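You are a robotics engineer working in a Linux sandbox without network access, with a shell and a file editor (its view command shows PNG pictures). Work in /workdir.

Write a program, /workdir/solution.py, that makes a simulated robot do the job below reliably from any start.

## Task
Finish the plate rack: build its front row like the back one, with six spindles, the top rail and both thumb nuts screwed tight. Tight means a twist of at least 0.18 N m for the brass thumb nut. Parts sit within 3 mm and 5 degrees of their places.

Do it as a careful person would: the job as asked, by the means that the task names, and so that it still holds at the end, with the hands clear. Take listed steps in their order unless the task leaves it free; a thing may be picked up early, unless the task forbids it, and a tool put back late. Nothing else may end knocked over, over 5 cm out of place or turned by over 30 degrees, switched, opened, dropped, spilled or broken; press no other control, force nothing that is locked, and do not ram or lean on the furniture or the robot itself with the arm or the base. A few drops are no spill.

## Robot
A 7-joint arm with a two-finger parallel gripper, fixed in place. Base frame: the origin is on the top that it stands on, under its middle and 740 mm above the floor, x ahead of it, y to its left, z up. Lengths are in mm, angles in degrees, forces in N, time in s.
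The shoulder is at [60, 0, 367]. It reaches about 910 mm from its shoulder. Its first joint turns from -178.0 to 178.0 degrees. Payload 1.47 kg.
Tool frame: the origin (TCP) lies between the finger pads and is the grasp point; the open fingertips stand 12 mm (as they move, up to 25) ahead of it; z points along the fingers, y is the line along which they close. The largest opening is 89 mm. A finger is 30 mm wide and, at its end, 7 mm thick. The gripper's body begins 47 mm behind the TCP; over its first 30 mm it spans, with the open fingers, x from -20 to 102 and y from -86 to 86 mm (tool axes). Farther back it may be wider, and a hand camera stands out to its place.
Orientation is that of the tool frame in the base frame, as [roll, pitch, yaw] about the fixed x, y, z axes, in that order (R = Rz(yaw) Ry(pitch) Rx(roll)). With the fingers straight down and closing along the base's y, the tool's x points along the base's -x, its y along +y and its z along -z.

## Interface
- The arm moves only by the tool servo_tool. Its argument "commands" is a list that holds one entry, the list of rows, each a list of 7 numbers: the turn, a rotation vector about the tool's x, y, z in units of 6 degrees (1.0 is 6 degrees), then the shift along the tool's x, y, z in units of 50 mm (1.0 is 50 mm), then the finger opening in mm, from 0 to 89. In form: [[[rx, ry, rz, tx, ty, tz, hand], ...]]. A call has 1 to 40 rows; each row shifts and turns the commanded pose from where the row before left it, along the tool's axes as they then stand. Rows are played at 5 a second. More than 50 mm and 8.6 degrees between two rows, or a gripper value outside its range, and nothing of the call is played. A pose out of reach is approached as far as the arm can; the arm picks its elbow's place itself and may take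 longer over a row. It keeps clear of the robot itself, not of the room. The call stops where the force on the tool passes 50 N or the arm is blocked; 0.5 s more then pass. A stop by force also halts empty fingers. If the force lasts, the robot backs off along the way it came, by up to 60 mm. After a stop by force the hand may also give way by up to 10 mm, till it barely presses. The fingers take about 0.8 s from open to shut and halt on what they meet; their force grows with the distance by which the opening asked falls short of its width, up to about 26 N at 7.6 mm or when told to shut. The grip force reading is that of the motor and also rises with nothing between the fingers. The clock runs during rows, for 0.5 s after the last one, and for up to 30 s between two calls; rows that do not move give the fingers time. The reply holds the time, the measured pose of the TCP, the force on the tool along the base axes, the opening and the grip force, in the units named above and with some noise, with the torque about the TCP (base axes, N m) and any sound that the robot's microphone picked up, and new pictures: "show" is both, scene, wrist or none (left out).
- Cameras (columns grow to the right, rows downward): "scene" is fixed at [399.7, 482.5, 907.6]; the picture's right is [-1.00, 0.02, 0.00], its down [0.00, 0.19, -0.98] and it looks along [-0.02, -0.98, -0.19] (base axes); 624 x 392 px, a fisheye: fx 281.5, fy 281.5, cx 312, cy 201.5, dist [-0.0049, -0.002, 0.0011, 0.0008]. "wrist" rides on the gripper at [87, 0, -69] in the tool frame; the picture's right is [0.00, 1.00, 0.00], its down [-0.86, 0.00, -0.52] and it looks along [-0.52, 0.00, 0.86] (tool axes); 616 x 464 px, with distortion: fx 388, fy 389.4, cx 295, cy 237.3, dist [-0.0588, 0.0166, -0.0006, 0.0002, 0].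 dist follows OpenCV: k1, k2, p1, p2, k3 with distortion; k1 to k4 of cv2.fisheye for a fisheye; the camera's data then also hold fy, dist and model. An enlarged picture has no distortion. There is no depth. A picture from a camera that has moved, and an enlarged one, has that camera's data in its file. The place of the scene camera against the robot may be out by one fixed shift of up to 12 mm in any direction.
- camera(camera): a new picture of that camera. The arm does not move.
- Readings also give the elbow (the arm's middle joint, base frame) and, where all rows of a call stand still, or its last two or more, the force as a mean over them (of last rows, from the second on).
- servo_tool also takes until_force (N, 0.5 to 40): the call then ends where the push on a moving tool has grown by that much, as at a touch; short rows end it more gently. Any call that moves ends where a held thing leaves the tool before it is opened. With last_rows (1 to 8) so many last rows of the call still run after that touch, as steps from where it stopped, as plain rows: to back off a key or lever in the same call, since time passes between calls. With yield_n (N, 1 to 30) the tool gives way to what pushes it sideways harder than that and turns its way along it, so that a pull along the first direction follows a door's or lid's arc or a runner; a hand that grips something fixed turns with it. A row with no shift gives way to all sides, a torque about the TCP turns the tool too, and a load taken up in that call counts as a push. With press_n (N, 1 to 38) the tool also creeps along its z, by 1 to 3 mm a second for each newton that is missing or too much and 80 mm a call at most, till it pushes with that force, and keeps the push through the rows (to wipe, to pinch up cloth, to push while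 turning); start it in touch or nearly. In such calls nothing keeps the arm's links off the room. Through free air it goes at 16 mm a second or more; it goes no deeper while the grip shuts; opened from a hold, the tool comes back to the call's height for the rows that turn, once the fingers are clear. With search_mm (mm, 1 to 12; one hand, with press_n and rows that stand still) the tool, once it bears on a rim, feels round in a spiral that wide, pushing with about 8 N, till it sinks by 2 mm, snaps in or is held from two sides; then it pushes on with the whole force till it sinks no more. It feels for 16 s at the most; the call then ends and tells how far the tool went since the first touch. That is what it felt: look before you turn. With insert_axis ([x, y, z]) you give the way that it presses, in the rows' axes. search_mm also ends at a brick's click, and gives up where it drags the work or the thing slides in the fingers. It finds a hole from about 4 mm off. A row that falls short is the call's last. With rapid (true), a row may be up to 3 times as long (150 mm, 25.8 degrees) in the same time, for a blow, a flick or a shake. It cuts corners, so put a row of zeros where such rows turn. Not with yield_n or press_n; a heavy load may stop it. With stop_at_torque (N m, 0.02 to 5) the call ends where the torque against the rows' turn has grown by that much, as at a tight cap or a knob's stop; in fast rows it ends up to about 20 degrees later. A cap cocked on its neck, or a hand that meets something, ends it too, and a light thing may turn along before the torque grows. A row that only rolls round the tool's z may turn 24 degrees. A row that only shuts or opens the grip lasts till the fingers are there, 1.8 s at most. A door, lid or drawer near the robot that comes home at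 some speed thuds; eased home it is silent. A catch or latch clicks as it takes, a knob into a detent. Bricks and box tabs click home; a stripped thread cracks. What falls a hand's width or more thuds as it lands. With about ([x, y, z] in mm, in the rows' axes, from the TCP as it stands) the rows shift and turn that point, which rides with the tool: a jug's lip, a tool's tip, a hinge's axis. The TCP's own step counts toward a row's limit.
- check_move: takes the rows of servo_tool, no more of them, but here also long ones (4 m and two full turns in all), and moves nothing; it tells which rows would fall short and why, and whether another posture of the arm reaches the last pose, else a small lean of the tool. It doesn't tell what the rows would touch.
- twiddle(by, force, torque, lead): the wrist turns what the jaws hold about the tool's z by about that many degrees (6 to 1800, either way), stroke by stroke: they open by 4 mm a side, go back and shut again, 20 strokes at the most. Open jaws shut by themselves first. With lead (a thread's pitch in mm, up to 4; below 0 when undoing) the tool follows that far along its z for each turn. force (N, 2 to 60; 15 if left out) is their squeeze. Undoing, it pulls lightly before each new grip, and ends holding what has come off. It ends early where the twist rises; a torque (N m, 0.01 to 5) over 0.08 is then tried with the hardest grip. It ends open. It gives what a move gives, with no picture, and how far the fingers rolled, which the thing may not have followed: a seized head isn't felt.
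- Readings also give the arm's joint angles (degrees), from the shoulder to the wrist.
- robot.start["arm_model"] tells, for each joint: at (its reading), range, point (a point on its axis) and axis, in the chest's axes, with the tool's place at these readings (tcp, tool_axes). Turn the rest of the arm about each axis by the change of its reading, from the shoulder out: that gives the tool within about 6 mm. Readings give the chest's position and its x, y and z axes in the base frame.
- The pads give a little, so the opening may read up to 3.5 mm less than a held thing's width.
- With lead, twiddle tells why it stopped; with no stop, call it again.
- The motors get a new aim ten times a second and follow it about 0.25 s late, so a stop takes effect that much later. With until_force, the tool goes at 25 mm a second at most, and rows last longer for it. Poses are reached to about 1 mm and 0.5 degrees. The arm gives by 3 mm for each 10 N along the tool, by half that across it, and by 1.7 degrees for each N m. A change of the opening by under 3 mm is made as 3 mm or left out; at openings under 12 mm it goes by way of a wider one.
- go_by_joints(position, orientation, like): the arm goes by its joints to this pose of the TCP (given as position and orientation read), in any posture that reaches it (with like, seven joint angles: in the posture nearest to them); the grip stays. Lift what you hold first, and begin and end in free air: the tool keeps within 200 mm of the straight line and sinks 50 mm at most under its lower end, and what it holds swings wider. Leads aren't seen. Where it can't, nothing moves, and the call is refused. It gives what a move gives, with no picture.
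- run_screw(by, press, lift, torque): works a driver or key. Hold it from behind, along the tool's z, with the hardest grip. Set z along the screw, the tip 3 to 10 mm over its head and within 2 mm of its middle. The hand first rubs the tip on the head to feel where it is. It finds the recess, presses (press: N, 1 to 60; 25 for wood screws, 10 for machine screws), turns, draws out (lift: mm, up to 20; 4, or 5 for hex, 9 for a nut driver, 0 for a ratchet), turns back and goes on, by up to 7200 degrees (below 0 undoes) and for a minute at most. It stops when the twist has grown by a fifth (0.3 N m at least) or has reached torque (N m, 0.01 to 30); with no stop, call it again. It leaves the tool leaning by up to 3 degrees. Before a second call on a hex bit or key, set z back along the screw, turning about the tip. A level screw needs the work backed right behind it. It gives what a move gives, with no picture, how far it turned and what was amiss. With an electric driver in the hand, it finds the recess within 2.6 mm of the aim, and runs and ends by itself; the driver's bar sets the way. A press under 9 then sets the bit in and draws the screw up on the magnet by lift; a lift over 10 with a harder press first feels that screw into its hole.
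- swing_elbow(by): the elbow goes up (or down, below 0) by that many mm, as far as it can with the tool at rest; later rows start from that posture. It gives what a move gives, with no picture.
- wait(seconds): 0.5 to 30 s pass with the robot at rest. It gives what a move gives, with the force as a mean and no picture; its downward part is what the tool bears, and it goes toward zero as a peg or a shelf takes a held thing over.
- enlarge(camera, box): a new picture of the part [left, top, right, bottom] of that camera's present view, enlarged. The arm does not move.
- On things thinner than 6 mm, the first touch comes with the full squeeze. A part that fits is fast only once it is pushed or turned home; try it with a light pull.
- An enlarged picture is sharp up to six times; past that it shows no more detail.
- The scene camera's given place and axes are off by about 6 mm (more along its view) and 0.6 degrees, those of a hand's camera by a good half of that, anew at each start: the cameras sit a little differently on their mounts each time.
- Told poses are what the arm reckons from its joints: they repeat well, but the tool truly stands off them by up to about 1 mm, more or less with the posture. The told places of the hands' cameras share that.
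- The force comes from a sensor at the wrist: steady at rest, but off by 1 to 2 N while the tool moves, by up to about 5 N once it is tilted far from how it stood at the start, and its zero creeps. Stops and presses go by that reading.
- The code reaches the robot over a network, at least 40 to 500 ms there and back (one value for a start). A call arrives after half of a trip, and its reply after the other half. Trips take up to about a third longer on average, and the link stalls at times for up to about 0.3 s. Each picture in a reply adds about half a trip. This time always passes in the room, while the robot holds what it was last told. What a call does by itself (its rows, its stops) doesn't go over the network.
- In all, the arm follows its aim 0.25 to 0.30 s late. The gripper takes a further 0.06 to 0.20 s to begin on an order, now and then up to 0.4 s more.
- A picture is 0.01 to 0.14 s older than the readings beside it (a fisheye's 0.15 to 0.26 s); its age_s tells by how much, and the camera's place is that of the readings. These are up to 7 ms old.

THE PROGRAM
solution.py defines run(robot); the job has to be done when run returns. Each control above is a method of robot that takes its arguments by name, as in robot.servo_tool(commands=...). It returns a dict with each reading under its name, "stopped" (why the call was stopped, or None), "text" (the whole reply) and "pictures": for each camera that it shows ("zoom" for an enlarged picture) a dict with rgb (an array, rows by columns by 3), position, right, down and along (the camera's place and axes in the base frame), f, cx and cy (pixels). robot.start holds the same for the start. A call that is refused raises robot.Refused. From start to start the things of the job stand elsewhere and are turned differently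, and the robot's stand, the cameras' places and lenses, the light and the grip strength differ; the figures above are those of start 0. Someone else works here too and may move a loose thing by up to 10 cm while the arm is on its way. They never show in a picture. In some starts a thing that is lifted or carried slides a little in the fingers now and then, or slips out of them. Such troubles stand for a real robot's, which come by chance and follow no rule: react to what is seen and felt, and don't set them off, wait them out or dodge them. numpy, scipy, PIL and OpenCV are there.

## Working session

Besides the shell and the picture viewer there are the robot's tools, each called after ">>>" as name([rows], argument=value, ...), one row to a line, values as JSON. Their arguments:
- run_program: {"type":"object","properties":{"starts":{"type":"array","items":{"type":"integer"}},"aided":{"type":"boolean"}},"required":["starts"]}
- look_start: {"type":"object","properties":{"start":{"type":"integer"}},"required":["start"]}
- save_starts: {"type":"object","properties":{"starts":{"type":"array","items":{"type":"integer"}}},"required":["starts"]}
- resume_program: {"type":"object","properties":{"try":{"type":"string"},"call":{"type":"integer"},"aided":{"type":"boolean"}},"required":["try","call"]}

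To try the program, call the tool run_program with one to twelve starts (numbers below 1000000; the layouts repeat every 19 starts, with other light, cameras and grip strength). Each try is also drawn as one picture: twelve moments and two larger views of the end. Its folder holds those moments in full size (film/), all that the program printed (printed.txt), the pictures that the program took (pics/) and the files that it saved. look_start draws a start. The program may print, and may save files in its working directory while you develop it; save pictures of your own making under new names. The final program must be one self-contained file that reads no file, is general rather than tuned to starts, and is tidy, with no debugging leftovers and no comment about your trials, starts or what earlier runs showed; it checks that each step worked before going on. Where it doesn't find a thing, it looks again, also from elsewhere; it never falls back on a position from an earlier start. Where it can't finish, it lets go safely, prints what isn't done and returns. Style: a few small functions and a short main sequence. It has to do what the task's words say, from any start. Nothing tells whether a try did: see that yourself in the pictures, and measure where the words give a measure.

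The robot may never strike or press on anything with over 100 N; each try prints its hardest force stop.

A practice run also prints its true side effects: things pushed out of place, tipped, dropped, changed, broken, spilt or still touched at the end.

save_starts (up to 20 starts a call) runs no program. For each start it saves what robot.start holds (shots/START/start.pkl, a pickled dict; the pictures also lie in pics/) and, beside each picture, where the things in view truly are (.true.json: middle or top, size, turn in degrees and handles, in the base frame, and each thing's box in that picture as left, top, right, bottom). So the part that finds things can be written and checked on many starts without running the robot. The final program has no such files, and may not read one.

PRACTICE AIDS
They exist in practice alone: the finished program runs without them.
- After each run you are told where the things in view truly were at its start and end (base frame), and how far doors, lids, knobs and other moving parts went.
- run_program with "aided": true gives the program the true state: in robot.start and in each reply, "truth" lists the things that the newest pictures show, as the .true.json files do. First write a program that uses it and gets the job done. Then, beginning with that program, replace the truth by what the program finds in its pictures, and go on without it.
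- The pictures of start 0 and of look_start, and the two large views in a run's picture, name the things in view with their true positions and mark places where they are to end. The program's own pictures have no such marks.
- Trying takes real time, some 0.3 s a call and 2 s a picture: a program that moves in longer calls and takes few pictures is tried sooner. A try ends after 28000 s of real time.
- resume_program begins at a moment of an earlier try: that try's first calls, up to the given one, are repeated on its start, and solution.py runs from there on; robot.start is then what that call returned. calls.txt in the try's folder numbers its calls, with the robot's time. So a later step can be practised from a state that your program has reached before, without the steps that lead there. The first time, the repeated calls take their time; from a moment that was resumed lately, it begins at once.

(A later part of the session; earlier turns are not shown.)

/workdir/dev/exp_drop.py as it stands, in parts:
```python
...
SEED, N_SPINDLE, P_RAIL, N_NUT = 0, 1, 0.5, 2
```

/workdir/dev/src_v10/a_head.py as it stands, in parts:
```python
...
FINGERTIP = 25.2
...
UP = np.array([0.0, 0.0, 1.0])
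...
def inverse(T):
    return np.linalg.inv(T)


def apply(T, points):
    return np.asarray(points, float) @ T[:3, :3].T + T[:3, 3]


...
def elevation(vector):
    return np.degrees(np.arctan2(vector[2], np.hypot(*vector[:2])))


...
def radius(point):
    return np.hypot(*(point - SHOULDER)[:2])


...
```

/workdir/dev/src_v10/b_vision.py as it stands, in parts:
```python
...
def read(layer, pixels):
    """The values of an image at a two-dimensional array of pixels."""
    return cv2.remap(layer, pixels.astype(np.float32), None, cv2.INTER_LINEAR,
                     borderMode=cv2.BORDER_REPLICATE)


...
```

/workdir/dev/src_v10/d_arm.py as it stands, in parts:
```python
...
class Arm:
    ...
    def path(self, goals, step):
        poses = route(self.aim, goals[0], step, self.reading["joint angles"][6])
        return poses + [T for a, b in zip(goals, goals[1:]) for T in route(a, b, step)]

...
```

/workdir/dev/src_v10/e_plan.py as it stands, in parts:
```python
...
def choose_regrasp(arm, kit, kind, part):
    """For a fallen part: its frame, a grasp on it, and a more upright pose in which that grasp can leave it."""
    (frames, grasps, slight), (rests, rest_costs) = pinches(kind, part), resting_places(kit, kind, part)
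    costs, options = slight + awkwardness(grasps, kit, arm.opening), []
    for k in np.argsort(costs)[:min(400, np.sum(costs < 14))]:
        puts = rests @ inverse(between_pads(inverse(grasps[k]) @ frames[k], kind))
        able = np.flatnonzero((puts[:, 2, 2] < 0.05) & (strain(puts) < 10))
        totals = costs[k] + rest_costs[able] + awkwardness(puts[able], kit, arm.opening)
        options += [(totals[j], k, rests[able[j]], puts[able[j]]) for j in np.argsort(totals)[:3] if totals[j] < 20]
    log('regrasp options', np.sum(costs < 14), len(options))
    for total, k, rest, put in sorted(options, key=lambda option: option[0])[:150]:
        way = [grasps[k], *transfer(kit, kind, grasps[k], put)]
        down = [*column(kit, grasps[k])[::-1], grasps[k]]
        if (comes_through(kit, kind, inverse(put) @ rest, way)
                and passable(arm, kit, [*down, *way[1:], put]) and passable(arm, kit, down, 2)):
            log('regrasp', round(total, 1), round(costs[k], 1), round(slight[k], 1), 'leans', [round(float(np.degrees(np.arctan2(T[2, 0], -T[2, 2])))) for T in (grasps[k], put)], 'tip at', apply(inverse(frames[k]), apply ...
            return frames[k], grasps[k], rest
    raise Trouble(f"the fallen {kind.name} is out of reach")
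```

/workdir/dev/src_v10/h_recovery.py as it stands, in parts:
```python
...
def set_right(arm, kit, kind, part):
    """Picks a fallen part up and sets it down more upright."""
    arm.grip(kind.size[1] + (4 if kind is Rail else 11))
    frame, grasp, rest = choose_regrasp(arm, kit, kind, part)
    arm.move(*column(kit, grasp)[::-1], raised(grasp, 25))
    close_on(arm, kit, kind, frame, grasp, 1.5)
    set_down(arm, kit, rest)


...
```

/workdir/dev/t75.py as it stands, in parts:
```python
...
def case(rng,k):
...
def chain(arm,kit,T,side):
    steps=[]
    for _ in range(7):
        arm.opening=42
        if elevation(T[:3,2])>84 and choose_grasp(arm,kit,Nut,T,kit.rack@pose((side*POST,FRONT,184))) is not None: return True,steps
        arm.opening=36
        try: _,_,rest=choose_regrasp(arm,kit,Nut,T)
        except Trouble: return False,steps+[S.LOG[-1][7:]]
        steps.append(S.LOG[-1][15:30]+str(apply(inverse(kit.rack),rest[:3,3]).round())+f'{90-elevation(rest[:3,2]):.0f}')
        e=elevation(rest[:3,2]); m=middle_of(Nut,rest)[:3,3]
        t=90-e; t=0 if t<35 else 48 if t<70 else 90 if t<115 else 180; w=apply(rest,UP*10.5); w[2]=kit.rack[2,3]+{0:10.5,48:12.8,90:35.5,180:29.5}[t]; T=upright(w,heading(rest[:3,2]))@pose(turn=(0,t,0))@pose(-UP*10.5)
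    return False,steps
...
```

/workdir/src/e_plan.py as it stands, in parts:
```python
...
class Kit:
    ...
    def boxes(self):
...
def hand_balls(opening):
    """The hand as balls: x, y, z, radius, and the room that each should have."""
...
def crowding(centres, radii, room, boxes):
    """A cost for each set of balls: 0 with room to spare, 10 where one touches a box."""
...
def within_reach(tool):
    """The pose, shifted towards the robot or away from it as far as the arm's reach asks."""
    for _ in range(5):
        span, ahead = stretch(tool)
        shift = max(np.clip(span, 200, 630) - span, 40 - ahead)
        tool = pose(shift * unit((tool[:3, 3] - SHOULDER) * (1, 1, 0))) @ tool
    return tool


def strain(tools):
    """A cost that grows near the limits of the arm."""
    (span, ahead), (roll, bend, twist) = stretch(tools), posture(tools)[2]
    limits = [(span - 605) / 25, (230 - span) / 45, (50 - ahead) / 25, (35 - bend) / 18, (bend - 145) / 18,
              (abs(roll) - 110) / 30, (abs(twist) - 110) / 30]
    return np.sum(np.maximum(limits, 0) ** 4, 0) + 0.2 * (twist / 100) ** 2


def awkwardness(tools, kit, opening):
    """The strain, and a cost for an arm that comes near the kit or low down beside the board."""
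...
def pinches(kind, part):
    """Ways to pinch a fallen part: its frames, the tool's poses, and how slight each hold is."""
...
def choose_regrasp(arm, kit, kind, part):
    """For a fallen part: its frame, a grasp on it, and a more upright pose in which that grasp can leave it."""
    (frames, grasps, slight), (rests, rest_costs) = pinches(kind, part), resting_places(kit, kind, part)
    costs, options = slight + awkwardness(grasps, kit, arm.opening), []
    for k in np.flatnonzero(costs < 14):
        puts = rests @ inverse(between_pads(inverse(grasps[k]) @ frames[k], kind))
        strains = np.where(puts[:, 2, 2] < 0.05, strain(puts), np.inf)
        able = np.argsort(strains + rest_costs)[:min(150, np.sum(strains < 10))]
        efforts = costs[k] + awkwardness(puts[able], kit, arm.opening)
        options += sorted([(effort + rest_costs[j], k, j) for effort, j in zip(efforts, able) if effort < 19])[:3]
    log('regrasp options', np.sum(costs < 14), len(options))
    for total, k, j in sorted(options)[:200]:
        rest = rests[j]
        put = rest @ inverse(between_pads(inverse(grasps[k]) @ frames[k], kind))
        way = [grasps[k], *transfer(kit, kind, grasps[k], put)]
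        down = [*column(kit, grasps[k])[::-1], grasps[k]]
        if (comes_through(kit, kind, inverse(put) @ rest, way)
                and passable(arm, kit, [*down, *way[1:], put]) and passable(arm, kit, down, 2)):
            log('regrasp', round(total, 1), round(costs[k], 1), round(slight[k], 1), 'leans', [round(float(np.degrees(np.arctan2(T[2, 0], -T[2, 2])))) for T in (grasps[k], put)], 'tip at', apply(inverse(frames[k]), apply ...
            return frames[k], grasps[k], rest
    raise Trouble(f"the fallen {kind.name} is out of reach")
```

```bash
cd /workdir; cat /tmp/a.txt | tail -9; cat > dev/t77.py <<'EOF'
import sys; sys.path.insert(0,'/workdir/dev'); from t75 import *
for i in map(int,sys.argv[1].split(',')):
    rng=np.random.default_rng(i); k=sorted(LAY)[i%len(LAY)]
    arm,kit,T,side,info=case(rng,k); arm.opening=36
    frames, grasps, slight = pinches(Nut, T); aw=awkwardness(grasps,kit,36); costs=slight+aw
    print(i,k,info,radius(T[:3,3]).round())
    balls=hand_balls(36)
    for k in np.argsort(costs)[:2]:
        g=grasps[k]; cen=apply(g,balls[:,:3]); per=np.array([[crowding(cen[[b]],balls[b,3],balls[b,4],[bx]) for bx in kit.boxes()] for b in range(len(balls))])
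        b,x=np.unravel_index(per.argmax(),per.shape); bx=kit.boxes()[x]
        print('  ',costs[k].round(1),'slight',slight[k].round(1),'strain',strain(g).round(1),'crowd',per.max().round(1),balls[b,:4],apply(inverse(kit.rack),bx[0][:3,3]).round(),(2*bx[1]).round(),'lean',round(90+elevation(g[:3,2])),'tip',apply(inverse(frames[k]),apply(g,UP*FINGERTIP)).round())
EOF
OMP_NUM_THREADS=1 python dev/t77.py 14,19,38,44,50,53,56,60,69,80,99,101,105,108,34,58
```

```text
8 True layout 8 ([141.0, -195.0, 8.0], 180) r 103.0 ['19.7 13.7 3.4 l[-247.   58.   39.]110', '12.3 2.5 2.0 le[-246. -142.    8.]60', '2.5 1.9 1.7 lea[-250. -150.    0.]0']
13 True layout 13 ([217.0, -148.0, 8.0], 180) r 277.0 ['11.5 8.9 4.5 le[-238.  -84.   40.]110', '9.2 1.1 1.1 lea[-246. -157.    6.]50', '3.2 1.1 1.1 lea[-200. -150.    0.]0']
14 False layout 14 ([-196.0, -51.0, 8.0], 180) r 656.0 ['regrasp options 0 0']
16 False layout 16 ([315.0, -141.0, -6.0], 180) r 178.0 ['regrasp options 2 0']
18 True layout 18 ([326.0, -69.0, -6.0], 180) r 275.0 ['13.7 9.4 4.5 le[-248.   57.   40.]110', '11.2 2.5 2.0 le[-248. -158.    6.]50', '2.6 2.0 1.7 lea[-200. -151.   -0.]0']
19 False layout 0 ([184.0, -85.0, 8.0], 180) r 655.0 ['regrasp options 0 0']
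22 True layout 3 ([149.0, -192.0, 8.0], 180) r 302.0 ['7.4 4.4 3.4 lea[-238.  -84.   39.]110', '10.8 1.6 1.1 le[-244. -156.    8.]60', '2.7 1.9 1.7 lea[-250. -149.    0.]0']
24 True layout 5 ([-234.0, -184.0, 8.0], 180) r 595.0 ['7.5 6.1 3.4 lea[248.   3.  38.]100', '14.7 7.4 4.9 le[-243. -146.    6.]50', '3.3 2.7 2.3 lea[-250. -150.   -0.]0']
34 False layout 15 ([-146.0, 22.0, 30.0], 180) r 498.0 ['regrasp options 0 0']
14 14 ([-196.0, -51.0, 8.0], 180) 656.0
   18.1 slight 2.3 strain 4.4 crowd 11.5 [-42.   0. -95.  18.] [-147.  -60.   80.] [ 22.  22. 160.] lean 15 tip [11.  0. 12.]
   19.9 slight 4.5 strain 4.5 crowd 11.0 [ -42.    0. -120.   18.] [  0. -60. 169.] [330.  28.  18.] lean 15 tip [10. -0. 11.]
19 0 ([184.0, -85.0, 8.0], 180) 655.0
   29.2 slight 4.0 strain 0.7 crowd 24.5 [ 12.5 -21.5  21.7   3.5] [ -0. -35.  -7.] [600. 320.  14.] lean 15 tip [ 1.  0. 13.]
   32.3 slight 4.0 strain 3.8 crowd 24.5 [ 12.5 -21.5  21.7   3.5] [ -0. -35.  -7.] [600. 320.  14.] lean 15 tip [ 1. -0. 13.]
38 0 ([-240.0, -36.0, 8.0], 180) 574.0
   21.6 slight 4.5 strain 2.5 crowd 14.7 [12.5 21.5 21.7  3.5] [-240.  -75.   12.] [36. 36. 24.] lean 30 tip [-10.   0.   8.]
   23.5 slight 4.5 strain 4.3 crowd 14.7 [-12.5 -21.5  21.7   3.5] [-240.  -75.   12.] [36. 36. 24.] lean 30 tip [10.  0.  8.]
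44 6 ([159.0, -99.0, 8.0], 180) 312.0
   37.4 slight 4.5 strain 0.0 crowd 4.2 [ 12.5 -21.5  21.7   3.5] [  0. -35.  -7.] [600. 320.  14.] lean 45 tip [9. 0. 6.]
   40.5 slight 4.0 strain 4.6 crowd 24.5 [ 12.5 -21.5  21.7   3.5] [  0. -35.  -7.] [600. 320.  14.] lean 15 tip [ 1.  0. 13.]
50 12 ([189.0, -83.0, 8.0], 180) 671.0
   29.9 slight 4.0 strain 1.4 crowd 24.5 [ 12.5 -21.5  21.7   3.5] [ -0. -35.  -7.] [600. 320.  14.] lean 15 tip [ 1.  0. 13.]
   30.9 slight 2.3 strain 3.7 crowd 24.9 [ -42.    0. -120.   18.] [  0. -60. 169.] [330.  28.  18.] lean 15 tip [11.  0. 12.]
53 15 ([196.0, -88.0, 8.0], 180) 685.0
   12.7 slight 4.5 strain 4.8 crowd 3.4 [-12.5 -21.5  21.7   3.5] [ 0.  0. 11.] [340. 170.  22.] lean 15 tip [10.  0. 11.]
   13.3 slight 2.3 strain 4.6 crowd 6.4 [-12.5 -21.5  21.7   3.5] [ 0.  0. 11.] [340. 170.  22.] lean 15 tip [11.  0. 12.]
56 18 ([-235.0, -38.0, 8.0], 180) 463.0
   41.6 slight 4.5 strain 2.6 crowd 34.6 [12.5 21.5 21.7  3.5] [-241.   -6.   12.] [36. 36. 24.] lean 15 tip [-10.   0.  11.]
   41.7 slight 4.5 strain 2.6 crowd 34.6 [-12.5 -21.5  21.7   3.5] [-241.   -6.   12.] [36. 36. 24.] lean 15 tip [10. -0. 11.]
60 3 ([-195.0, -75.0, 8.0], 180) 665.0
   20.5 slight 2.3 strain 7.2 crowd 11.0 [-42.   0. -95.  18.] [-147.  -60.   80.] [ 22.  22. 160.] lean 15 tip [11. -0. 12.]
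   22.8 slight 4.5 strain 7.3 crowd 11.0 [ -42.    0. -120.   18.] [  0. -60. 169.] [330.  28.  18.] lean 15 tip [10.  0. 11.]
69 12 ([-234.0, 26.0, 8.0], 180) 505.0
   12.3 slight 2.3 strain 0.0 crowd 10.0 [-12.5 -21.5  14.    3.5] [-240.   65.   12.] [36. 36. 24.] lean 0 tip [10.  0. 15.]
   14.5 slight 4.5 strain 0.0 crowd 10.0 [-12.5 -21.5  14.    3.5] [-240.   65.   12.] [36. 36. 24.] lean 0 tip [10.  0. 14.]
80 4 ([192.0, -152.0, 8.0], 180) 770.0
   10.0 slight 4.5 strain 0.2 crowd 5.2 [  0. -55. -85.  14.] [147. -60.  80.] [ 22.  22. 160.] lean 30 tip [-10.   0.   8.]
   10.1 slight 4.5 strain 0.4 crowd 5.2 [  0.  55. -85.  14.] [147. -60.  80.] [ 22.  22. 160.] lean 30 tip [10. -0.  8.]
99 4 ([189.0, -117.0, 8.0], 180) 738.0
   12.5 slight 4.5 strain 3.8 crowd 4.2 [-12.5 -21.5  21.7   3.5] [  0. -35.  -7.] [600. 320.  14.] lean 45 tip [-9.  0.  6.]
   20.4 slight 4.5 strain 6.5 crowd 8.9 [-12.5 -21.5  21.7   3.5] [  0. -35.  -7.] [600. 320.  14.] lean 60 tip [-8.  0.  3.]
101 6 ([-198.0, -100.0, 8.0], 180) 633.0
   4.8 slight 4.5 strain 0.0 crowd 0.2 [ -42.    0. -120.   18.] [  0. -60. 169.] [330.  28.  18.] lean 15 tip [10.  0. 11.]
   4.9 slight 4.5 strain 0.2 crowd 0.2 [ 12.5 -21.5  21.7   3.5] [  0. -35.  -7.] [600. 320.  14.] lean 15 tip [10.  0. 11.]
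105 10 ([-202.0, -62.0, 8.0], 180) 658.0
   9.6 slight 4.5 strain 2.8 crowd 2.3 [ -42.    0. -120.   18.] [  0. -60. 169.] [330.  28.  18.] lean 15 tip [10.  0. 11.]
   10.8 slight 2.3 strain 2.7 crowd 5.8 [ 12.5 -21.5  21.7   3.5] [ -0. -35.  -7.] [600. 320.  14.] lean 15 tip [11.  0. 12.]
108 13 ([-202.0, -82.0, 8.0], 180) 642.0
   6.7 slight 4.5 strain 0.1 crowd 2.1 [ -42.    0. -120.   18.] [  0. -60. 169.] [330.  28.  18.] lean 15 tip [10.  0. 11.]
   6.8 slight 4.5 strain 1.2 crowd 1.1 [ -42.    0. -120.   18.] [  0. -60. 169.] [330.  28.  18.] lean 15 tip [10.  0. 11.]
34 15 ([-146.0, 22.0, 30.0], 180) 498.0
   26.5 slight 4.5 strain 1.7 crowd 19.0 [  9.  27. -22.   7.] [-147.   60.   80.] [ 22.  22. 160.] lean 60 tip [8. 0. 3.]
   27.6 slight 2.3 strain 1.7 crowd 22.3 [ 12.5 -21.5  21.7   3.5] [ 0.  0. 11.] [340. 170.  22.] lean 60 tip [9. 0. 4.]
58 1 ([220.0, -236.0, -6.0], 0) 797.0
   15.2 slight 2.3 strain 2.1 crowd 0.0 [ 87.   0. -78.  21.] [240. -75.  12.] [36. 36. 24.] lean 30 tip [-11.  -0.  12.]
   15.3 slight 4.5 strain 1.9 crowd 0.0 [ 87.   0. -78.  21.] [240. -75.  12.] [36. 36. 24.] lean 30 tip [-10.  -0.  13.]
```

```bash
cd /workdir; python - <<'EOF'
def sub(f, a, b):
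    s = open(f).read()
    assert s.count(a) == 1, (f, a, s.count(a))
    open(f, 'w').write(s.replace(a, b))
sub('src/e_plan.py', '''        strains = np.where(puts[:, 2, 2] < 0.05, strain(puts), np.inf)
        able = np.argsort(strains + rest_costs)[:min(150, np.sum(strains < 10))]
''', '''        able = np.flatnonzero((puts[:, 2, 2] < 0.05) & (strain(puts) < 10))
        able = np.random.default_rng(k).permutation(able)[:max(60, 20000 // np.sum(costs < 14))]
''')
sub('src/h_recovery.py', "(4 if kind is Rail else 11)", "{Rail: 4, Nut: 8, Spindle: 11}[kind]")
sub('src/h_recovery.py', "for _ in range(5):\n        kit.fallen", "for _ in range(7):\n        kit.fallen")
sub('dev/t75.py', "arm.opening=36", "arm.opening=33")
EOF
dev/build.sh; export OMP_NUM_THREADS=1; (timeout 570 python dev/t75.py 3,14,16,19,24,38,41,44,50,53,56,18 > /tmp/a.txt 2>&1 &); timeout 570 python dev/t75.py 58,59,60,69,80,99,101,103,105,108,87 > /tmp/b.txt 2>&1; sleep 20; cat /tmp/a.txt /tmp/b.txt; cat dev/exp_drop.py
```

```text
1795 solution.py
3 True layout 3 ([190.0, -132.0, 8.0], 180) r 285.0 ['11.4 5.5 2.3 le[-238.  -84.   39.]110', '10.5 1.5 1.1 le[ 133. -156.    8.]60', '4.7 1.8 1.5 lea[-198. -151.    2.]15']
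14 False layout 14 ([-196.0, -51.0, 8.0], 180) r 656.0 ['regrasp options 0 0']
16 False layout 16 ([315.0, -141.0, -6.0], 180) r 178.0 ['regrasp options 2 6']
19 False layout 0 ([184.0, -85.0, 8.0], 180) r 655.0 ['regrasp options 0 0']
24 True layout 5 ([-234.0, -184.0, 8.0], 180) r 595.0 ['8.1 5.8 4.9 lea[-240.   54.   38.]100', '10.3 1.4 1.1 le[-146. -157.    8.]60', '2.7 1.7 1.5 lea[-250. -150.   -0.]0']
38 False layout 0 ([-240.0, -36.0, 8.0], 180) r 574.0 ['regrasp options 0 0']
41 True layout 3 ([230.0, -120.0, 8.0], 180) r 258.0 ['15.5 5.9 4.5 le[247.  72.  39.]110', '10.0 2.7 2.1 le[ 133. -154.    6.]50', '4.4 2.2 1.7 lea[-248. -151.    2.]15']
44 False layout 6 ([159.0, -99.0, 8.0], 180) r 312.0 ['regrasp options 0 0']
50 False layout 12 ([189.0, -83.0, 8.0], 180) r 671.0 ['regrasp options 0 0']
53 False layout 15 ([196.0, -88.0, 8.0], 180) r 685.0 ['regrasp options 2 6']
56 False layout 18 ([-235.0, -38.0, 8.0], 180) r 463.0 ['regrasp options 0 0']
18 True layout 18 ([326.0, -69.0, -6.0], 180) r 275.0 ['14.1 9.4 4.5 le[-248.   57.   40.]110', '8.8 3.9 3.4 lea[-254. -148.    4.]27']
4 of 12 15.9 s each
41 True layout 3 ([230.0, -120.0, 8.0], 180) r 258.0 ['13.0 5.9 4.5 le[-235.  -83.   39.]110', '10.6 2.9 2.1 le[-244. -155.    6.]50', '2.7 1.9 1.7 lea[-250. -149.    0.]0']
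44 False layout 6 ([159.0, -99.0, 8.0], 180) r 312.0 ['regrasp options 0 0']
58 False layout 1 ([220.0, -236.0, -6.0], 0) r 797.0 ['regrasp options 0 0']
59 True layout 2 ([163.0, -152.0, 8.0], 0) r 140.0 ['7.4 6.0 4.0 lea[-201. -149.    0.]0']
60 False layout 3 ([-195.0, -75.0, 8.0], 180) r 665.0 ['regrasp options 0 0']
69 False layout 12 ([-234.0, 26.0, 8.0], 180) r 505.0 ['regrasp options 0 0']
80 True layout 4 ([192.0, -152.0, 8.0], 180) r 770.0 ['12.1 9.0 4.5 le[-247.   57.   40.]110', '8.9 1.5 1.5 lea[-255. -145.    6.]50', '1.8 1.2 1.1 lea[-199. -151.    0.]0']
99 False layout 4 ([189.0, -117.0, 8.0], 180) r 738.0 ['regrasp options 1 3']
101 True layout 6 ([-198.0, -100.0, 8.0], 180) r 633.0 ['10.5 6.6 2.3 le[-240.  -15.   40.]110', '10.0 2.6 2.1 le[ 132. -152.    6.]50', '4.4 1.3 1.1 lea[-138. -152.    2.]15']
103 False layout 8 ([130.0, -192.0, 8.0], 180) r 102.0 ['regrasp options 3 9']
105 False layout 10 ([-202.0, -62.0, 8.0], 180) r 658.0 ['regrasp options 3 9']
108 True layout 13 ([-202.0, -82.0, 8.0], 180) r 642.0 ['20.8 6.8 4.5 le[240. -75.  40.]180', '8.2 6.4 4.5 lea[-240.   55.   38.]100', '15.1 1.6 1.1 le[-145. -158.    8.]60', '2.8 1.3 1.1 lea[ 140. -150.    0.]0']
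87 True layout 11 ([208.0, -93.0, 8.0], 180) r 314.0 ['11.7 5.9 4.5 le[-226. -107.   40.]110', '9.2 1.1 1.1 lea[-235. -183.    6.]50', '3.1 2.2 1.7 lea[ 260. -146.    0.]0']
5 of 11 19.4 s each


class Arm(Arm):
    """practice only: lets parts fall at random moments of their carry"""
    def __init__(s, robot):
        super().__init__(robot)
        s.rng = np.random.default_rng(int(abs(robot.start['pictures']['wrist']['f'] * 1e4)) + SEED)
        s.takes, s.countdown, s.was = {}, None, None
        s.plan = {Spindle: set(s.rng.choice(6, N_SPINDLE, replace=False)), Rail: {0} if s.rng.uniform() < P_RAIL else set(), Nut: set(s.rng.choice(3, N_NUT, replace=False))}

    def play(s, poses, **options):
        import sys
        f, who = sys._getframe(1), []
        while f: who.append(f.f_code.co_name); f = f.f_back
        if s.load and s.was is not s.origin and 'set_right' not in who:
            s.was = s.origin
            n = s.takes[s.load] = s.takes.get(s.load, -1) + 1
            s.countdown = s.rng.uniform(10, {Spindle: 330, Rail: 260, Nut: 330}[s.load]) if n in s.plan[s.load] else None
        if s.load and s.countdown is not None and not options and 'set_down' not in who:
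            gone = np.cumsum([distance(a, b) for a, b in zip([s.aim, *poses], poses)])
            k = int(np.searchsorted(gone, s.countdown))
            s.countdown -= gone[-1]
            if k < len(poses):
                s.countdown = None
                if k: super().play(poses[:k])
                kind = s.load
                s.opening = kind.size[1] + 4
                rest = poses[k:k + 3] + [poses[min(k + 2, len(poses) - 1)]] * 3
                super().play(rest)
                log('DROP', kind.name, apply(inverse(STATE['kit'].rack), s.tool[:3, 3]).round())
                s.opening = 0
                return super().play([s.aim] * 2 + poses[k + 3:])
        return super().play(poses, **options)


SEED, N_SPINDLE, P_RAIL, N_NUT = 0, 1, 0.5, 2
```

```bash
cd /workdir; pkill -f t75.py; python - <<'EOF'
def sub(f, a, b):
    s = open(f).read()
    assert s.count(a) == 1, (f, a, s.count(a))
    open(f, 'w').write(s.replace(a, b))
sub('src/e_plan.py', '''        able = np.random.default_rng(k).permutation(able)[:max(60, 20000 // np.sum(costs < 14))]
''', '''        stride = len(able) * len(easy) // 50000 + 1
        able = able[k % stride::stride]
''')
sub('src/e_plan.py', '''    costs, options = slight + awkwardness(grasps, kit, arm.opening), []
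    for k in np.flatnonzero(costs < 14):
''', '''    costs = slight + awkwardness(grasps, kit, arm.opening)
    easy, options = np.flatnonzero(costs < 14), []
    for k in easy:
''')
s=open('dev/exp_drop.py').read()
s=s.replace("s.rng.uniform(10, {Spindle: 330, Rail: 260, Nut: 330}[s.load])","s.rng.uniform(LOW, {Spindle: 330, Rail: 260, Nut: 330}[s.load])").replace("SEED, N_SPINDLE, P_RAIL, N_NUT = 0, 1, 0.5, 2","SEED, N_SPINDLE, P_RAIL, N_NUT, LOW = 0, 0, 0, 2, 130")
open('dev/exp_drop.py','w').write(s)
EOF
sed -n '/^def choose_regrasp/,$p' src/e_plan.py | cut -c1-140; dev/build.sh dev/exp_drop.py;  OMP_NUM_THREADS=1 python dev/t75.py 3,24,108,87
```

```text
def choose_regrasp(arm, kit, kind, part):
    """For a fallen part: its frame, a grasp on it, and a more upright pose in which that grasp can leave it."""
    (frames, grasps, slight), (rests, rest_costs) = pinches(kind, part), resting_places(kit, kind, part)
    costs = slight + awkwardness(grasps, kit, arm.opening)
    easy, options = np.flatnonzero(costs < 14), []
    for k in easy:
        puts = rests @ inverse(between_pads(inverse(grasps[k]) @ frames[k], kind))
        able = np.flatnonzero((puts[:, 2, 2] < 0.05) & (strain(puts) < 10))
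        stride = len(able) * len(easy) // 50000 + 1
        able = able[k % stride::stride]
        efforts = costs[k] + awkwardness(puts[able], kit, arm.opening)
        options += sorted([(effort + rest_costs[j], k, j) for effort, j in zip(efforts, able) if effort < 19])[:3]
    log('regrasp options', np.sum(costs < 14), len(options))
    for total, k, j in sorted(options)[:200]:
        rest = rests[j]
        put = rest @ inverse(between_pads(inverse(grasps[k]) @ frames[k], kind))
        way = [grasps[k], *transfer(kit, kind, grasps[k], put)]
        down = [*column(kit, grasps[k])[::-1], grasps[k]]
        if (comes_through(kit, kind, inverse(put) @ rest, way)
                and passable(arm, kit, [*down, *way[1:], put]) and passable(arm, kit, down, 2)):
            log('regrasp', round(total, 1), round(costs[k], 1), round(slight[k], 1), 'leans', [round(float(np.degrees(np.arctan2(T[2, 0], -T
            return frames[k], grasps[k], rest
    raise Trouble(f"the fallen {kind.name} is out of reach")


1833 solution.py
3 True layout 3 ([190.0, -132.0, 8.0], 180) r 285.0 ['11.6 9.1 4.5 le[-235.  -83.   38.]100', '10.6 2.8 2.1 le[-244. -155.    6.]50', '3.5 2.7 2.5 lea[-250. -149.    0.]0']
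24 True layout 5 ([-234.0, -184.0, 8.0], 180) r 595.0 ['8.1 5.1 3.4 lea[-243.   55.   40.]110', '10.4 3.0 1.1 le[-205. -156.    6.]50', '2.6 1.6 1.5 lea[-250. -150.   -0.]0']
108 True layout 13 ([-202.0, -82.0, 8.0], 180) r 642.0 ['20.8 6.8 4.5 le[240. -75.  40.]180', '8.9 6.4 4.5 lea[-240.  -15.   38.]100', '10.6 3.2 2.1 le[-146. -156.    6.]50', '2.4 1.2 1.1 lea[-140. -150.    0.]0']
87 True layout 11 ([208.0, -93.0, 8.0], 180) r 314.0 ['11.7 5.9 4.5 le[-226. -107.   40.]110', '9.4 1.1 1.1 lea[-239. -184.    6.]50', '3.1 2.3 2.1 lea[-130. -169.    0.]0']
4 of 4 36.7 s each
```

>>> run_program(starts=[212,213,214,215,216,217,218,219,220,221,222,223], aided=true)

```text
start 212: the program ran to its end; ended at 1322 s after 749 calls; force stops 0; side effects: none; picture: runs/057_start212/film.png
truly, at the start (base frame, mm): plate rack middle [350.0, 427.0, 111.0], turned -93.0 degrees; maple spindle middle [289.0, 670.0, 100.0], turned -93.0 degrees; maple spindle middle [359.0, 667.0, 100.0], turned -93.0 degrees; maple spindle middle [428.0, 663.0, 100.0], turned -93.0 degrees; maple spindle middle [262.0, 191.0, 100.0], turned -93.0 degrees; maple spindle middle [332.0, 187.0, 100.0], turned -93.0 degrees; maple spindle middle [402.0, 183.0, 100.0], turned -93.0 degrees; walnut top rail middle [196.0, 435.0, 33.0], turned -93.0 degrees; brass thumb nut middle [214.0, 674.0, 22.0], turned -93.0 degrees; brass thumb nut middle [188.0, 195.0, 22.0], turned -93.0 degrees; plate rack kit board middle [316.0, 429.0, 19.0], turned -93.0 degrees
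truly, at the end (base frame, mm): plate rack middle [350.0, 426.0, 111.0], turned -93.0 degrees; maple spindle middle [294.0, 492.0, 104.0], turned -123.0 degrees; maple spindle middle [292.0, 450.0, 104.0], turned -123.0 degrees; maple spindle middle [296.0, 534.0, 104.0], turned -123.0 degrees; maple spindle middle [287.0, 366.0, 104.0], turned -93.0 degrees; maple spindle middle [289.0, 408.0, 104.0], turned -93.0 degrees; maple spindle middle [285.0, 324.0, 104.0], turned -79.0 degrees; walnut top rail middle [290.0, 430.0, 183.0], turned -93.0 degrees; brass thumb nut middle [299.0, 576.0, 200.0], turned -126.0 degrees; brass thumb nut middle [282.0, 282.0, 200.0], turned -102.0 degrees; plate rack kit board middle [316.0, 428.0, 19.0], turned -93.0 degrees
Trouble: the spindle does not sit in its place.
Trouble: the fingers are empty.
Trouble: the fingers are empty.
The front row is built and both thumb nuts are tight.
end 749 1321.9

start 213: the program ran to its end; ended at 921 s after 631 calls; force stops 0; side effects: none; picture: runs/057_start213/film.png
truly, at the start (base frame, mm): plate rack middle [583.0, 180.0, 231.0], turned 91.0 degrees; maple spindle middle [661.0, -59.0, 220.0], turned 91.0 degrees; maple spindle middle [591.0, -60.0, 220.0], turned 91.0 degrees; maple spindle middle [521.0, -61.0, 220.0], turned 91.0 degrees; maple spindle middle [655.0, 421.0, 220.0], turned 91.0 degrees; maple spindle middle [585.0, 420.0, 220.0], turned 91.0 degrees; maple spindle middle [515.0, 419.0, 220.0], turned 91.0 degrees; walnut top rail middle [738.0, 182.0, 153.0], turned 91.0 degrees; brass thumb nut middle [736.0, -58.0, 142.0], turned 91.0 degrees; brass thumb nut middle [730.0, 422.0, 142.0], turned 91.0 degrees; cup hinge middle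 [430.0, -185.0, 142.0], turned 85.0 degrees; cup hinge middle [433.0, -258.0, 142.0], turned 88.0 degrees; cup hinge middle [380.0, -183.0, 142.0], turned 92.0 degrees; cup hinge middle [381.0, -261.0, 142.0], turned 91.0 degrees; cup hinge tray middle [380.0, -260.0, 135.0], turned 90.0 degrees; cup hinge middle [328.0, -187.0, 142.0], turned 93.0 degrees
truly, at the end (base frame, mm): plate rack middle [583.0, 180.0, 231.0], turned 91.0 degrees; maple spindle middle [643.0, 117.0, 224.0], turned 120.0 degrees; maple spindle middle [643.0, 159.0, 224.0], turned 121.0 degrees; maple spindle middle [644.0, 75.0, 224.0], turned 76.0 degrees; maple spindle middle [642.0, 243.0, 224.0], turned 90.0 degrees; maple spindle middle [643.0, 201.0, 224.0], turned 75.0 degrees; maple spindle middle [642.0, 285.0, 224.0], turned 76.0 degrees; walnut top rail middle [642.0, 180.0, 303.0], turned 91.0 degrees; brass thumb nut middle [645.0, 33.0, 320.0], turned 89.0 degrees; brass thumb nut middle [626.0, 363.0, 147.0], turned -179.0 degrees; plate rack kit board middle [618.0, 180.0, 139.0], turned 91.0 degrees
Trouble: the fingers are empty.
Trouble: the fingers are empty.
Trouble: the fallen thumb nut is out of reach.
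Trouble: the fallen thumb nut is out of reach.
Trouble: the fallen thumb nut is out of reach.
Trouble: the fallen thumb nut is out of reach.
Stopped, because 6 attempts failed. Not done: putting on the second nut, tightening the second nut, the last look at the rack.
end 631 920.7

start 214: the program ran to its end; ended at 1243 s after 697 calls; force stops 0; side effects: none; picture: runs/057_start214/film.png
truly, at the start (base frame, mm): plate rack middle [401.0, -331.0, 111.0], turned 180.0 degrees; maple spindle middle [641.0, -257.0, 100.0], turned 180.0 degrees; maple spindle middle [641.0, -327.0, 100.0], turned 180.0 degrees; maple spindle middle [641.0, -397.0, 100.0], turned 180.0 degrees; maple spindle middle [161.0, -255.0, 100.0], turned 180.0 degrees; maple spindle middle [161.0, -325.0, 100.0], turned 180.0 degrees; maple spindle middle [161.0, -395.0, 100.0], turned 180.0 degrees; walnut top rail middle [401.0, -176.0, 33.0], turned 180.0 degrees; brass thumb nut middle [641.0, -182.0, 22.0], turned 180.0 degrees; brass thumb nut middle [161.0, -180.0, 22.0], turned 180.0 degrees; plate rack kit board middle [401.0, -296.0, 19.0], turned 180.0 degrees
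truly, at the end (base frame, mm): plate rack middle [400.0, -330.0, 111.0], turned 180.0 degrees; maple spindle middle [464.0, -270.0, 104.0], turned 166.0 degrees; maple spindle middle [422.0, -270.0, 104.0], turned 165.0 degrees; maple spindle middle [506.0, -271.0, 104.0], turned 165.0 degrees; maple spindle middle [338.0, -270.0, 104.0], turned -165.0 degrees; maple spindle middle [380.0, -270.0, 104.0], turned -150.0 degrees; maple spindle middle [296.0, -270.0, 104.0], turned -150.0 degrees; walnut top rail middle [401.0, -270.0, 183.0], turned 180.0 degrees; brass thumb nut middle [548.0, -271.0, 200.0], turned 159.0 degrees; brass thumb nut middle [254.0, -270.0, 200.0], turned -163.0 degrees; plate rack kit board middle [401.0, -296.0, 19.0], turned 180.0 degrees
Trouble: the fingers are empty.
Trouble: the fingers are empty.
The front row is built and both thumb nuts are tight.
end 697 1242.6

start 215: the program ran to its end; ended at 1329 s after 716 calls; force stops 0; side effects: none; picture: runs/057_start215/film.png
truly, at the start (base frame, mm): plate rack middle [350.0, 406.0, 111.0], turned -90.0 degrees; maple spindle middle [277.0, 646.0, 100.0], turned -90.0 degrees; maple spindle middle [347.0, 646.0, 100.0], turned -90.0 degrees; maple spindle middle [417.0, 646.0, 100.0], turned -90.0 degrees; maple spindle middle [274.0, 166.0, 100.0], turned -90.0 degrees; maple spindle middle [344.0, 166.0, 100.0], turned -90.0 degrees; maple spindle middle [414.0, 166.0, 100.0], turned -90.0 degrees; walnut top rail middle [195.0, 407.0, 33.0], turned -90.0 degrees; brass thumb nut middle [202.0, 647.0, 22.0], turned -90.0 degrees; brass thumb nut middle [199.0, 167.0, 22.0], turned -90.0 degrees
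truly, at the end (base frame, mm): plate rack middle [350.0, 405.0, 111.0], turned -90.0 degrees; maple spindle middle [290.0, 469.0, 104.0], turned -120.0 degrees; maple spindle middle [290.0, 427.0, 104.0], turned -121.0 degrees; maple spindle middle [291.0, 511.0, 104.0], turned -105.0 degrees; maple spindle middle [290.0, 343.0, 104.0], turned -90.0 degrees; maple spindle middle [290.0, 385.0, 104.0], turned -76.0 degrees; maple spindle middle [289.0, 301.0, 104.0], turned -76.0 degrees; walnut top rail middle [290.0, 406.0, 183.0], turned -90.0 degrees; brass thumb nut middle [291.0, 553.0, 200.0], turned -109.0 degrees; brass thumb nut middle [289.0, 259.0, 200.0], turned 98.0 degrees; plate rack kit board middle [315.0, 406.0, 19.0], turned -90.0 degrees
Trouble: the fingers are empty.
Trouble: the fingers are empty.
The front row is built and both thumb nuts are tight.
end 716 1329.4

start 216: the program ran to its end; ended at 980 s after 560 calls; force stops 0; side effects: none; picture: runs/057_start216/film.png
truly, at the start (base frame, mm): plate rack middle [360.0, 366.0, 111.0], turned -87.0 degrees; maple spindle middle [273.0, 601.0, 100.0], turned -87.0 degrees; maple spindle middle [342.0, 605.0, 100.0], turned -87.0 degrees; maple spindle middle [412.0, 609.0, 100.0], turned -87.0 degrees; maple spindle middle [297.0, 122.0, 100.0], turned -87.0 degrees; maple spindle middle [367.0, 126.0, 100.0], turned -87.0 degrees; maple spindle middle [437.0, 129.0, 100.0], turned -87.0 degrees; walnut top rail middle [205.0, 358.0, 33.0], turned -87.0 degrees; brass thumb nut middle [198.0, 598.0, 22.0], turned -87.0 degrees; brass thumb nut middle [222.0, 118.0, 22.0], turned -87.0 degrees
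truly, at the end (base frame, mm): plate rack middle [360.0, 365.0, 111.0], turned -87.0 degrees; maple spindle middle [296.0, 425.0, 104.0], turned -117.0 degrees; maple spindle middle [299.0, 383.0, 104.0], turned -101.0 degrees; maple spindle middle [294.0, 467.0, 104.0], turned -101.0 degrees; maple spindle middle [303.0, 299.0, 104.0], turned -73.0 degrees; maple spindle middle [301.0, 341.0, 104.0], turned -57.0 degrees; maple spindle middle [305.0, 257.0, 104.0], turned -56.0 degrees; walnut top rail middle [299.0, 363.0, 183.0], turned -87.0 degrees; brass thumb nut middle [292.0, 509.0, 200.0], turned -106.0 degrees; brass thumb nut middle [308.0, 215.0, 200.0], turned -81.0 degrees; plate rack kit board middle [325.0, 364.0, 19.0], turned -87.0 degrees
Trouble: the fingers are empty.
Trouble: the fingers are empty.
The front row is built and both thumb nuts are tight.
end 560 979.9

start 217: the program ran to its end; ended at 943 s after 592 calls; force stops 0; side effects: none; picture: runs/057_start217/film.png
truly, at the start (base frame, mm): plate rack middle [350.0, 112.0, 111.0], turned -89.0 degrees; maple spindle middle [272.0, 351.0, 100.0], turned -89.0 degrees; maple spindle middle [342.0, 352.0, 100.0], turned -89.0 degrees; maple spindle middle [412.0, 353.0, 100.0], turned -89.0 degrees; maple spindle middle [279.0, -129.0, 100.0], turned -89.0 degrees; maple spindle middle [349.0, -128.0, 100.0], turned -89.0 degrees; maple spindle middle [419.0, -127.0, 100.0], turned -89.0 degrees; walnut top rail middle [195.0, 109.0, 33.0], turned -89.0 degrees; brass thumb nut middle [182.0, 330.0, 22.0], turned -5.0 degrees; brass thumb nut middle [204.0, -131.0, 22.0], turned -89.0 degrees; plate rack kit board middle [315.0, 111.0, 19.0], turned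 -89.0 degrees
truly, at the end (base frame, mm): plate rack middle [350.0, 111.0, 111.0], turned -89.0 degrees; maple spindle middle [289.0, 174.0, 104.0], turned -119.0 degrees; maple spindle middle [290.0, 132.0, 104.0], turned -104.0 degrees; maple spindle middle [289.0, 216.0, 104.0], turned -101.0 degrees; maple spindle middle [291.0, 48.0, 104.0], turned -30.0 degrees; maple spindle middle [290.0, 90.0, 104.0], turned -29.0 degrees; maple spindle middle [292.0, 6.0, 104.0], turned -29.0 degrees; walnut top rail middle [290.0, 111.0, 183.0], turned -89.0 degrees; brass thumb nut middle [288.0, 258.0, 200.0], turned -55.0 degrees; brass thumb nut middle [301.0, -101.0, 27.0], turned 8.0 degrees; plate rack kit board middle [315.0, 111.0, 19.0], turned -89.0 degrees
Trouble: the fingers are empty.
Trouble: the fallen thumb nut is out of reach.
Trouble: the fallen thumb nut is out of reach.
Trouble: the fallen thumb nut is out of reach.
Trouble: the fallen thumb nut is out of reach.
Trouble: the fallen thumb nut is out of reach.
Stopped, because 6 attempts failed. Not done: putting on the second nut, tightening the second nut, the last look at the rack.
end 592 942.7

start 218: the program ran to its end; ended at 1494 s after 860 calls; force stops 0; side effects: none; picture: runs/057_start218/film.png
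truly, at the start (base frame, mm): plate rack middle [430.0, -377.0, 111.0], turned -177.0 degrees; maple spindle middle [666.0, -291.0, 100.0], turned -177.0 degrees; maple spindle middle [670.0, -361.0, 100.0], turned -177.0 degrees; maple spindle middle [673.0, -431.0, 100.0], turned -177.0 degrees; maple spindle middle [187.0, -313.0, 100.0], turned -177.0 degrees; maple spindle middle [190.0, -383.0, 100.0], turned -177.0 degrees; maple spindle middle [193.0, -452.0, 100.0], turned -177.0 degrees; walnut top rail middle [423.0, -222.0, 33.0], turned -177.0 degrees; brass thumb nut middle [660.0, -202.0, 22.0], turned 35.0 degrees; brass thumb nut middle [183.0, -238.0, 22.0], turned -177.0 degrees; plate rack kit board middle [428.0, -342.0, 19.0], turned -177.0 degrees
truly, at the end (base frame, mm): plate rack middle [429.0, -376.0, 111.0], turned -178.0 degrees; maple spindle middle [490.0, -313.0, 104.0], turned 168.0 degrees; maple spindle middle [448.0, -315.0, 104.0], turned 152.0 degrees; maple spindle middle [532.0, -311.0, 104.0], turned 92.0 degrees; maple spindle middle [364.0, -318.0, 104.0], turned -147.0 degrees; maple spindle middle [406.0, -317.0, 104.0], turned -147.0 degrees; maple spindle middle [322.0, -320.0, 104.0], turned -147.0 degrees; walnut top rail middle [427.0, -316.0, 183.0], turned -177.0 degrees; brass thumb nut middle [574.0, -309.0, 200.0], turned 20.0 degrees; brass thumb nut middle [280.0, -322.0, 200.0], turned -112.0 degrees; plate rack kit board middle [428.0, -342.0, 19.0], turned -177.0 degrees
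Trouble: the fingers are empty.
Trouble: the fingers are empty.
Trouble: the fingers missed the thumb nut.
The front row is built and both thumb nuts are tight.
end 860 1494.0

start 219: the program ran to its end; ended at 1821 s after 1253 calls; force stops 0; side effects: plate nut2 on the floor; picture: runs/057_start219/film.png
truly, at the start (base frame, mm): plate rack middle [338.0, 428.0, 111.0], turned -87.0 degrees; maple spindle middle [251.0, 664.0, 100.0], turned -87.0 degrees; maple spindle middle [321.0, 667.0, 100.0], turned -87.0 degrees; maple spindle middle [391.0, 670.0, 100.0], turned -87.0 degrees; maple spindle middle [274.0, 184.0, 100.0], turned -87.0 degrees; maple spindle middle [344.0, 188.0, 100.0], turned -87.0 degrees; maple spindle middle [414.0, 191.0, 100.0], turned -87.0 degrees; walnut top rail middle [183.0, 420.0, 33.0], turned -87.0 degrees; brass thumb nut middle [186.0, 665.0, 22.0], turned -60.0 degrees; brass thumb nut middle [200.0, 181.0, 22.0], turned -87.0 degrees; plate rack kit board middle [303.0, 426.0, 19.0], turned -87.0 degrees
truly, at the end (base frame, mm): plate rack middle [337.0, 428.0, 111.0], turned -87.0 degrees; maple spindle middle [274.0, 488.0, 104.0], turned -117.0 degrees; maple spindle middle [276.0, 446.0, 104.0], turned -117.0 degrees; maple spindle middle [272.0, 530.0, 104.0], turned -117.0 degrees; maple spindle middle [280.0, 362.0, 104.0], turned -87.0 degrees; maple spindle middle [278.0, 404.0, 104.0], turned -72.0 degrees; maple spindle middle [282.0, 320.0, 104.0], turned -72.0 degrees; walnut top rail middle [277.0, 425.0, 183.0], turned -87.0 degrees; brass thumb nut middle [270.0, 572.0, 200.0], turned -76.0 degrees; plate rack kit board middle [303.0, 426.0, 19.0], turned -87.0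 degrees
Trouble: the spindle does not sit in its place.
Trouble: a spindle leaned in its hole.
Trouble: the fingers are empty.
Trouble: the fingers are empty.
Trouble: the thumb nut was not found.
Trouble: the thumb nut was not found.
Trouble: the thumb nut was not found.
Trouble: the thumb nut was not found.
Stopped, because 6 attempts failed. Not done: putting on the second nut, tightening the second nut, the last look at the rack.
end 1253 1821.1

start 220: the program ran to its end; ended at 1695 s after 815 calls; force stops 0; side effects: none; picture: runs/057_start220/film.png
truly, at the start (base frame, mm): plate rack middle [427.0, -369.0, 111.0], turned 178.0 degrees; maple spindle middle [664.0, -275.0, 100.0], turned -178.0 degrees; maple spindle middle [667.0, -345.0, 100.0], turned -178.0 degrees; maple spindle middle [669.0, -415.0, 100.0], turned -178.0 degrees; maple spindle middle [184.0, -291.0, 100.0], turned -178.0 degrees; maple spindle middle [187.0, -361.0, 100.0], turned -178.0 degrees; maple spindle middle [189.0, -431.0, 100.0], turned -178.0 degrees; walnut top rail middle [422.0, -203.0, 33.0], turned -178.0 degrees; brass thumb nut middle [662.0, -200.0, 22.0], turned -178.0 degrees; brass thumb nut middle [182.0, -216.0, 22.0], turned -178.0 degrees; plate rack kit board middle [426.0, -323.0, 19.0], turned -178.0 degrees
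truly, at the end (base frame, mm): plate rack middle [426.0, -367.0, 111.0], turned 178.0 degrees; maple spindle middle [534.0, -311.0, 104.0], turned 163.0 degrees; maple spindle middle [492.0, -309.0, 104.0], turned 163.0 degrees; maple spindle middle [450.0, -307.0, 104.0], turned 147.0 degrees; maple spindle middle [366.0, -304.0, 104.0], turned -152.0 degrees; maple spindle middle [408.0, -306.0, 104.0], turned -153.0 degrees; maple spindle middle [324.0, -302.0, 104.0], turned -149.0 degrees; walnut top rail middle [429.0, -307.0, 183.0], turned 178.0 degrees; brass thumb nut middle [576.0, -313.0, 200.0], turned 121.0 degrees; brass thumb nut middle [282.0, -301.0, 200.0], turned 148.0 degrees; plate rack kit board middle [426.0, -323.0, 19.0], turned -178.0 degrees
Trouble: the fingers are empty.
Trouble: the fingers are empty.
Trouble: the fingers are empty.
Trouble: the fingers are empty.
The front row is built and both thumb nuts are tight.
end 815 1695.3

start 221: the program ran to its end; ended at 1200 s after 644 calls; force stops 0; side effects: none; picture: runs/057_start221/film.png
truly, at the start (base frame, mm): plate rack middle [582.0, 87.0, 231.0], turned 87.0 degrees; maple spindle middle [644.0, -157.0, 220.0], turned 87.0 degrees; maple spindle middle [574.0, -153.0, 220.0], turned 87.0 degrees; maple spindle middle [504.0, -149.0, 220.0], turned 87.0 degrees; maple spindle middle [669.0, 323.0, 220.0], turned 87.0 degrees; maple spindle middle [599.0, 326.0, 220.0], turned 87.0 degrees; maple spindle middle [529.0, 330.0, 220.0], turned 87.0 degrees; walnut top rail middle [737.0, 79.0, 153.0], turned 87.0 degrees; brass thumb nut middle [710.0, -177.0, 142.0], turned 154.0 degrees; cup hinge middle [328.0, -287.0, 142.0], turned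 93.0 degrees; cup hinge middle [380.0, -283.0, 142.0], turned 92.0 degrees; cup hinge middle [430.0, -285.0, 142.0], turned 85.0 degrees; cup hinge middle [330.0, -359.0, 142.0], turned 85.0 degrees; cup hinge middle [381.0, -361.0, 142.0], turned 91.0 degrees; cup hinge middle [433.0, -358.0, 142.0], turned 88.0 degrees; cup hinge tray middle [380.0, -360.0, 135.0], turned 90.0 degrees
truly, at the end (base frame, mm): plate rack middle [580.0, 87.0, 231.0], turned 87.0 degrees; maple spindle middle [637.0, 21.0, 224.0], turned 132.0 degrees; maple spindle middle [639.0, 63.0, 224.0], turned 131.0 degrees; maple spindle middle [634.0, -21.0, 224.0], turned 69.0 degrees; maple spindle middle [644.0, 147.0, 224.0], turned 86.0 degrees; maple spindle middle [641.0, 105.0, 224.0], turned 87.0 degrees; maple spindle middle [646.0, 189.0, 224.0], turned 72.0 degrees; walnut top rail middle [640.0, 84.0, 303.0], turned 87.0 degrees; brass thumb nut middle [632.0, -63.0, 320.0], turned 154.0 degrees; brass thumb nut middle [648.0, 231.0, 320.0], turned 71.0 degrees; plate rack kit board middle [616.0, 85.0, 139.0], turned 87.0 degrees
Trouble: the fingers are empty.
Trouble: the fingers are empty.
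The front row is built and both thumb nuts are tight.
end 644 1199.8

start 222: the program ran to its end; ended at 1867 s after 958 calls; force stops 0; side effects: none; picture: runs/057_start222/film.png
truly, at the start (base frame, mm): plate rack middle [589.0, 2.0, 111.0], turned -134.0 degrees; maple spindle middle [701.0, 227.0, 100.0], turned -134.0 degrees; maple spindle middle [751.0, 179.0, 100.0], turned -134.0 degrees; maple spindle middle [802.0, 130.0, 100.0], turned -134.0 degrees; maple spindle middle [369.0, -120.0, 100.0], turned -134.0 degrees; maple spindle middle [419.0, -168.0, 100.0], turned -134.0 degrees; maple spindle middle [470.0, -217.0, 100.0], turned -134.0 degrees; walnut top rail middle [477.0, 109.0, 33.0], turned -134.0 degrees; brass thumb nut middle [629.0, 288.0, 22.0], turned 123.0 degrees; brass thumb nut middle [315.0, -68.0, 22.0], turned -134.0 degrees; plate rack kit board middle [564.0, 26.0, 19.0], turned -134.0 degrees
truly, at the end (base frame, mm): plate rack middle [580.0, -7.0, 111.0], turned -134.0 degrees; maple spindle middle [580.0, 80.0, 104.0], turned -147.0 degrees; maple spindle middle [551.0, 50.0, 104.0], turned -163.0 degrees; maple spindle middle [609.0, 111.0, 104.0], turned 123.0 degrees; maple spindle middle [493.0, -10.0, 104.0], turned -120.0 degrees; maple spindle middle [522.0, 20.0, 104.0], turned -102.0 degrees; maple spindle middle [464.0, -41.0, 104.0], turned -99.0 degrees; walnut top rail middle [537.0, 36.0, 183.0], turned -134.0 degrees; brass thumb nut middle [639.0, 141.0, 200.0], turned 106.0 degrees; brass thumb nut middle [434.0, -71.0, 200.0], turned -137.0 degrees; plate rack kit board middle [555.0, 17.0, 19.0], turned -134.0 degrees
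Trouble: the fingers are empty.
Trouble: the fingers are empty.
Trouble: the fingers are empty.
Trouble: the thumb nut does not sit in its place.
Trouble: the fingers are empty.
The front row is built and both thumb nuts are tight.
end 958 1867.2

start 223: the program ran to its end; ended at 1243 s after 630 calls; force stops 0; side effects: none; picture: runs/057_start223/film.png
truly, at the start (base frame, mm): plate rack middle [467.0, -317.0, 111.0], turned -179.0 degrees; maple spindle middle [707.0, -240.0, 100.0], turned -179.0 degrees; maple spindle middle [707.0, -310.0, 100.0], turned -179.0 degrees; maple spindle middle [708.0, -379.0, 100.0], turned -179.0 degrees; maple spindle middle [227.0, -245.0, 100.0], turned -179.0 degrees; maple spindle middle [227.0, -315.0, 100.0], turned -179.0 degrees; maple spindle middle [228.0, -385.0, 100.0], turned -179.0 degrees; walnut top rail middle [466.0, -162.0, 33.0], turned -179.0 degrees; brass thumb nut middle [724.0, -155.0, 22.0], turned -76.0 degrees; brass thumb nut middle [226.0, -170.0, 22.0], turned -179.0 degrees
truly, at the end (base frame, mm): plate rack middle [468.0, -317.0, 111.0], turned -179.0 degrees; maple spindle middle [530.0, -257.0, 104.0], turned 151.0 degrees; maple spindle middle [488.0, -257.0, 104.0], turned 151.0 degrees; maple spindle middle [572.0, -256.0, 104.0], turned 151.0 degrees; maple spindle middle [404.0, -258.0, 104.0], turned -165.0 degrees; maple spindle middle [446.0, -258.0, 104.0], turned -165.0 degrees; maple spindle middle [362.0, -259.0, 104.0], turned -165.0 degrees; walnut top rail middle [468.0, -258.0, 183.0], turned -179.0 degrees; brass thumb nut middle [614.0, -256.0, 200.0], turned -92.0 degrees; brass thumb nut middle [279.0, -248.0, 22.0], turned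 -43.0 degrees; plate rack kit board middle [467.0, -282.0, 19.0], turned -179.0 degrees
Trouble: the fingers are empty.
Trouble: the fallen thumb nut is out of reach.
Trouble: the fallen thumb nut is out of reach.
Trouble: the fallen thumb nut is out of reach.
Trouble: the fallen thumb nut is out of reach.
Trouble: the fallen thumb nut is out of reach.
Stopped, because 6 attempts failed. Not done: putting on the second nut, tightening the second nut, the last look at the rack.
end 630 1243.1
```

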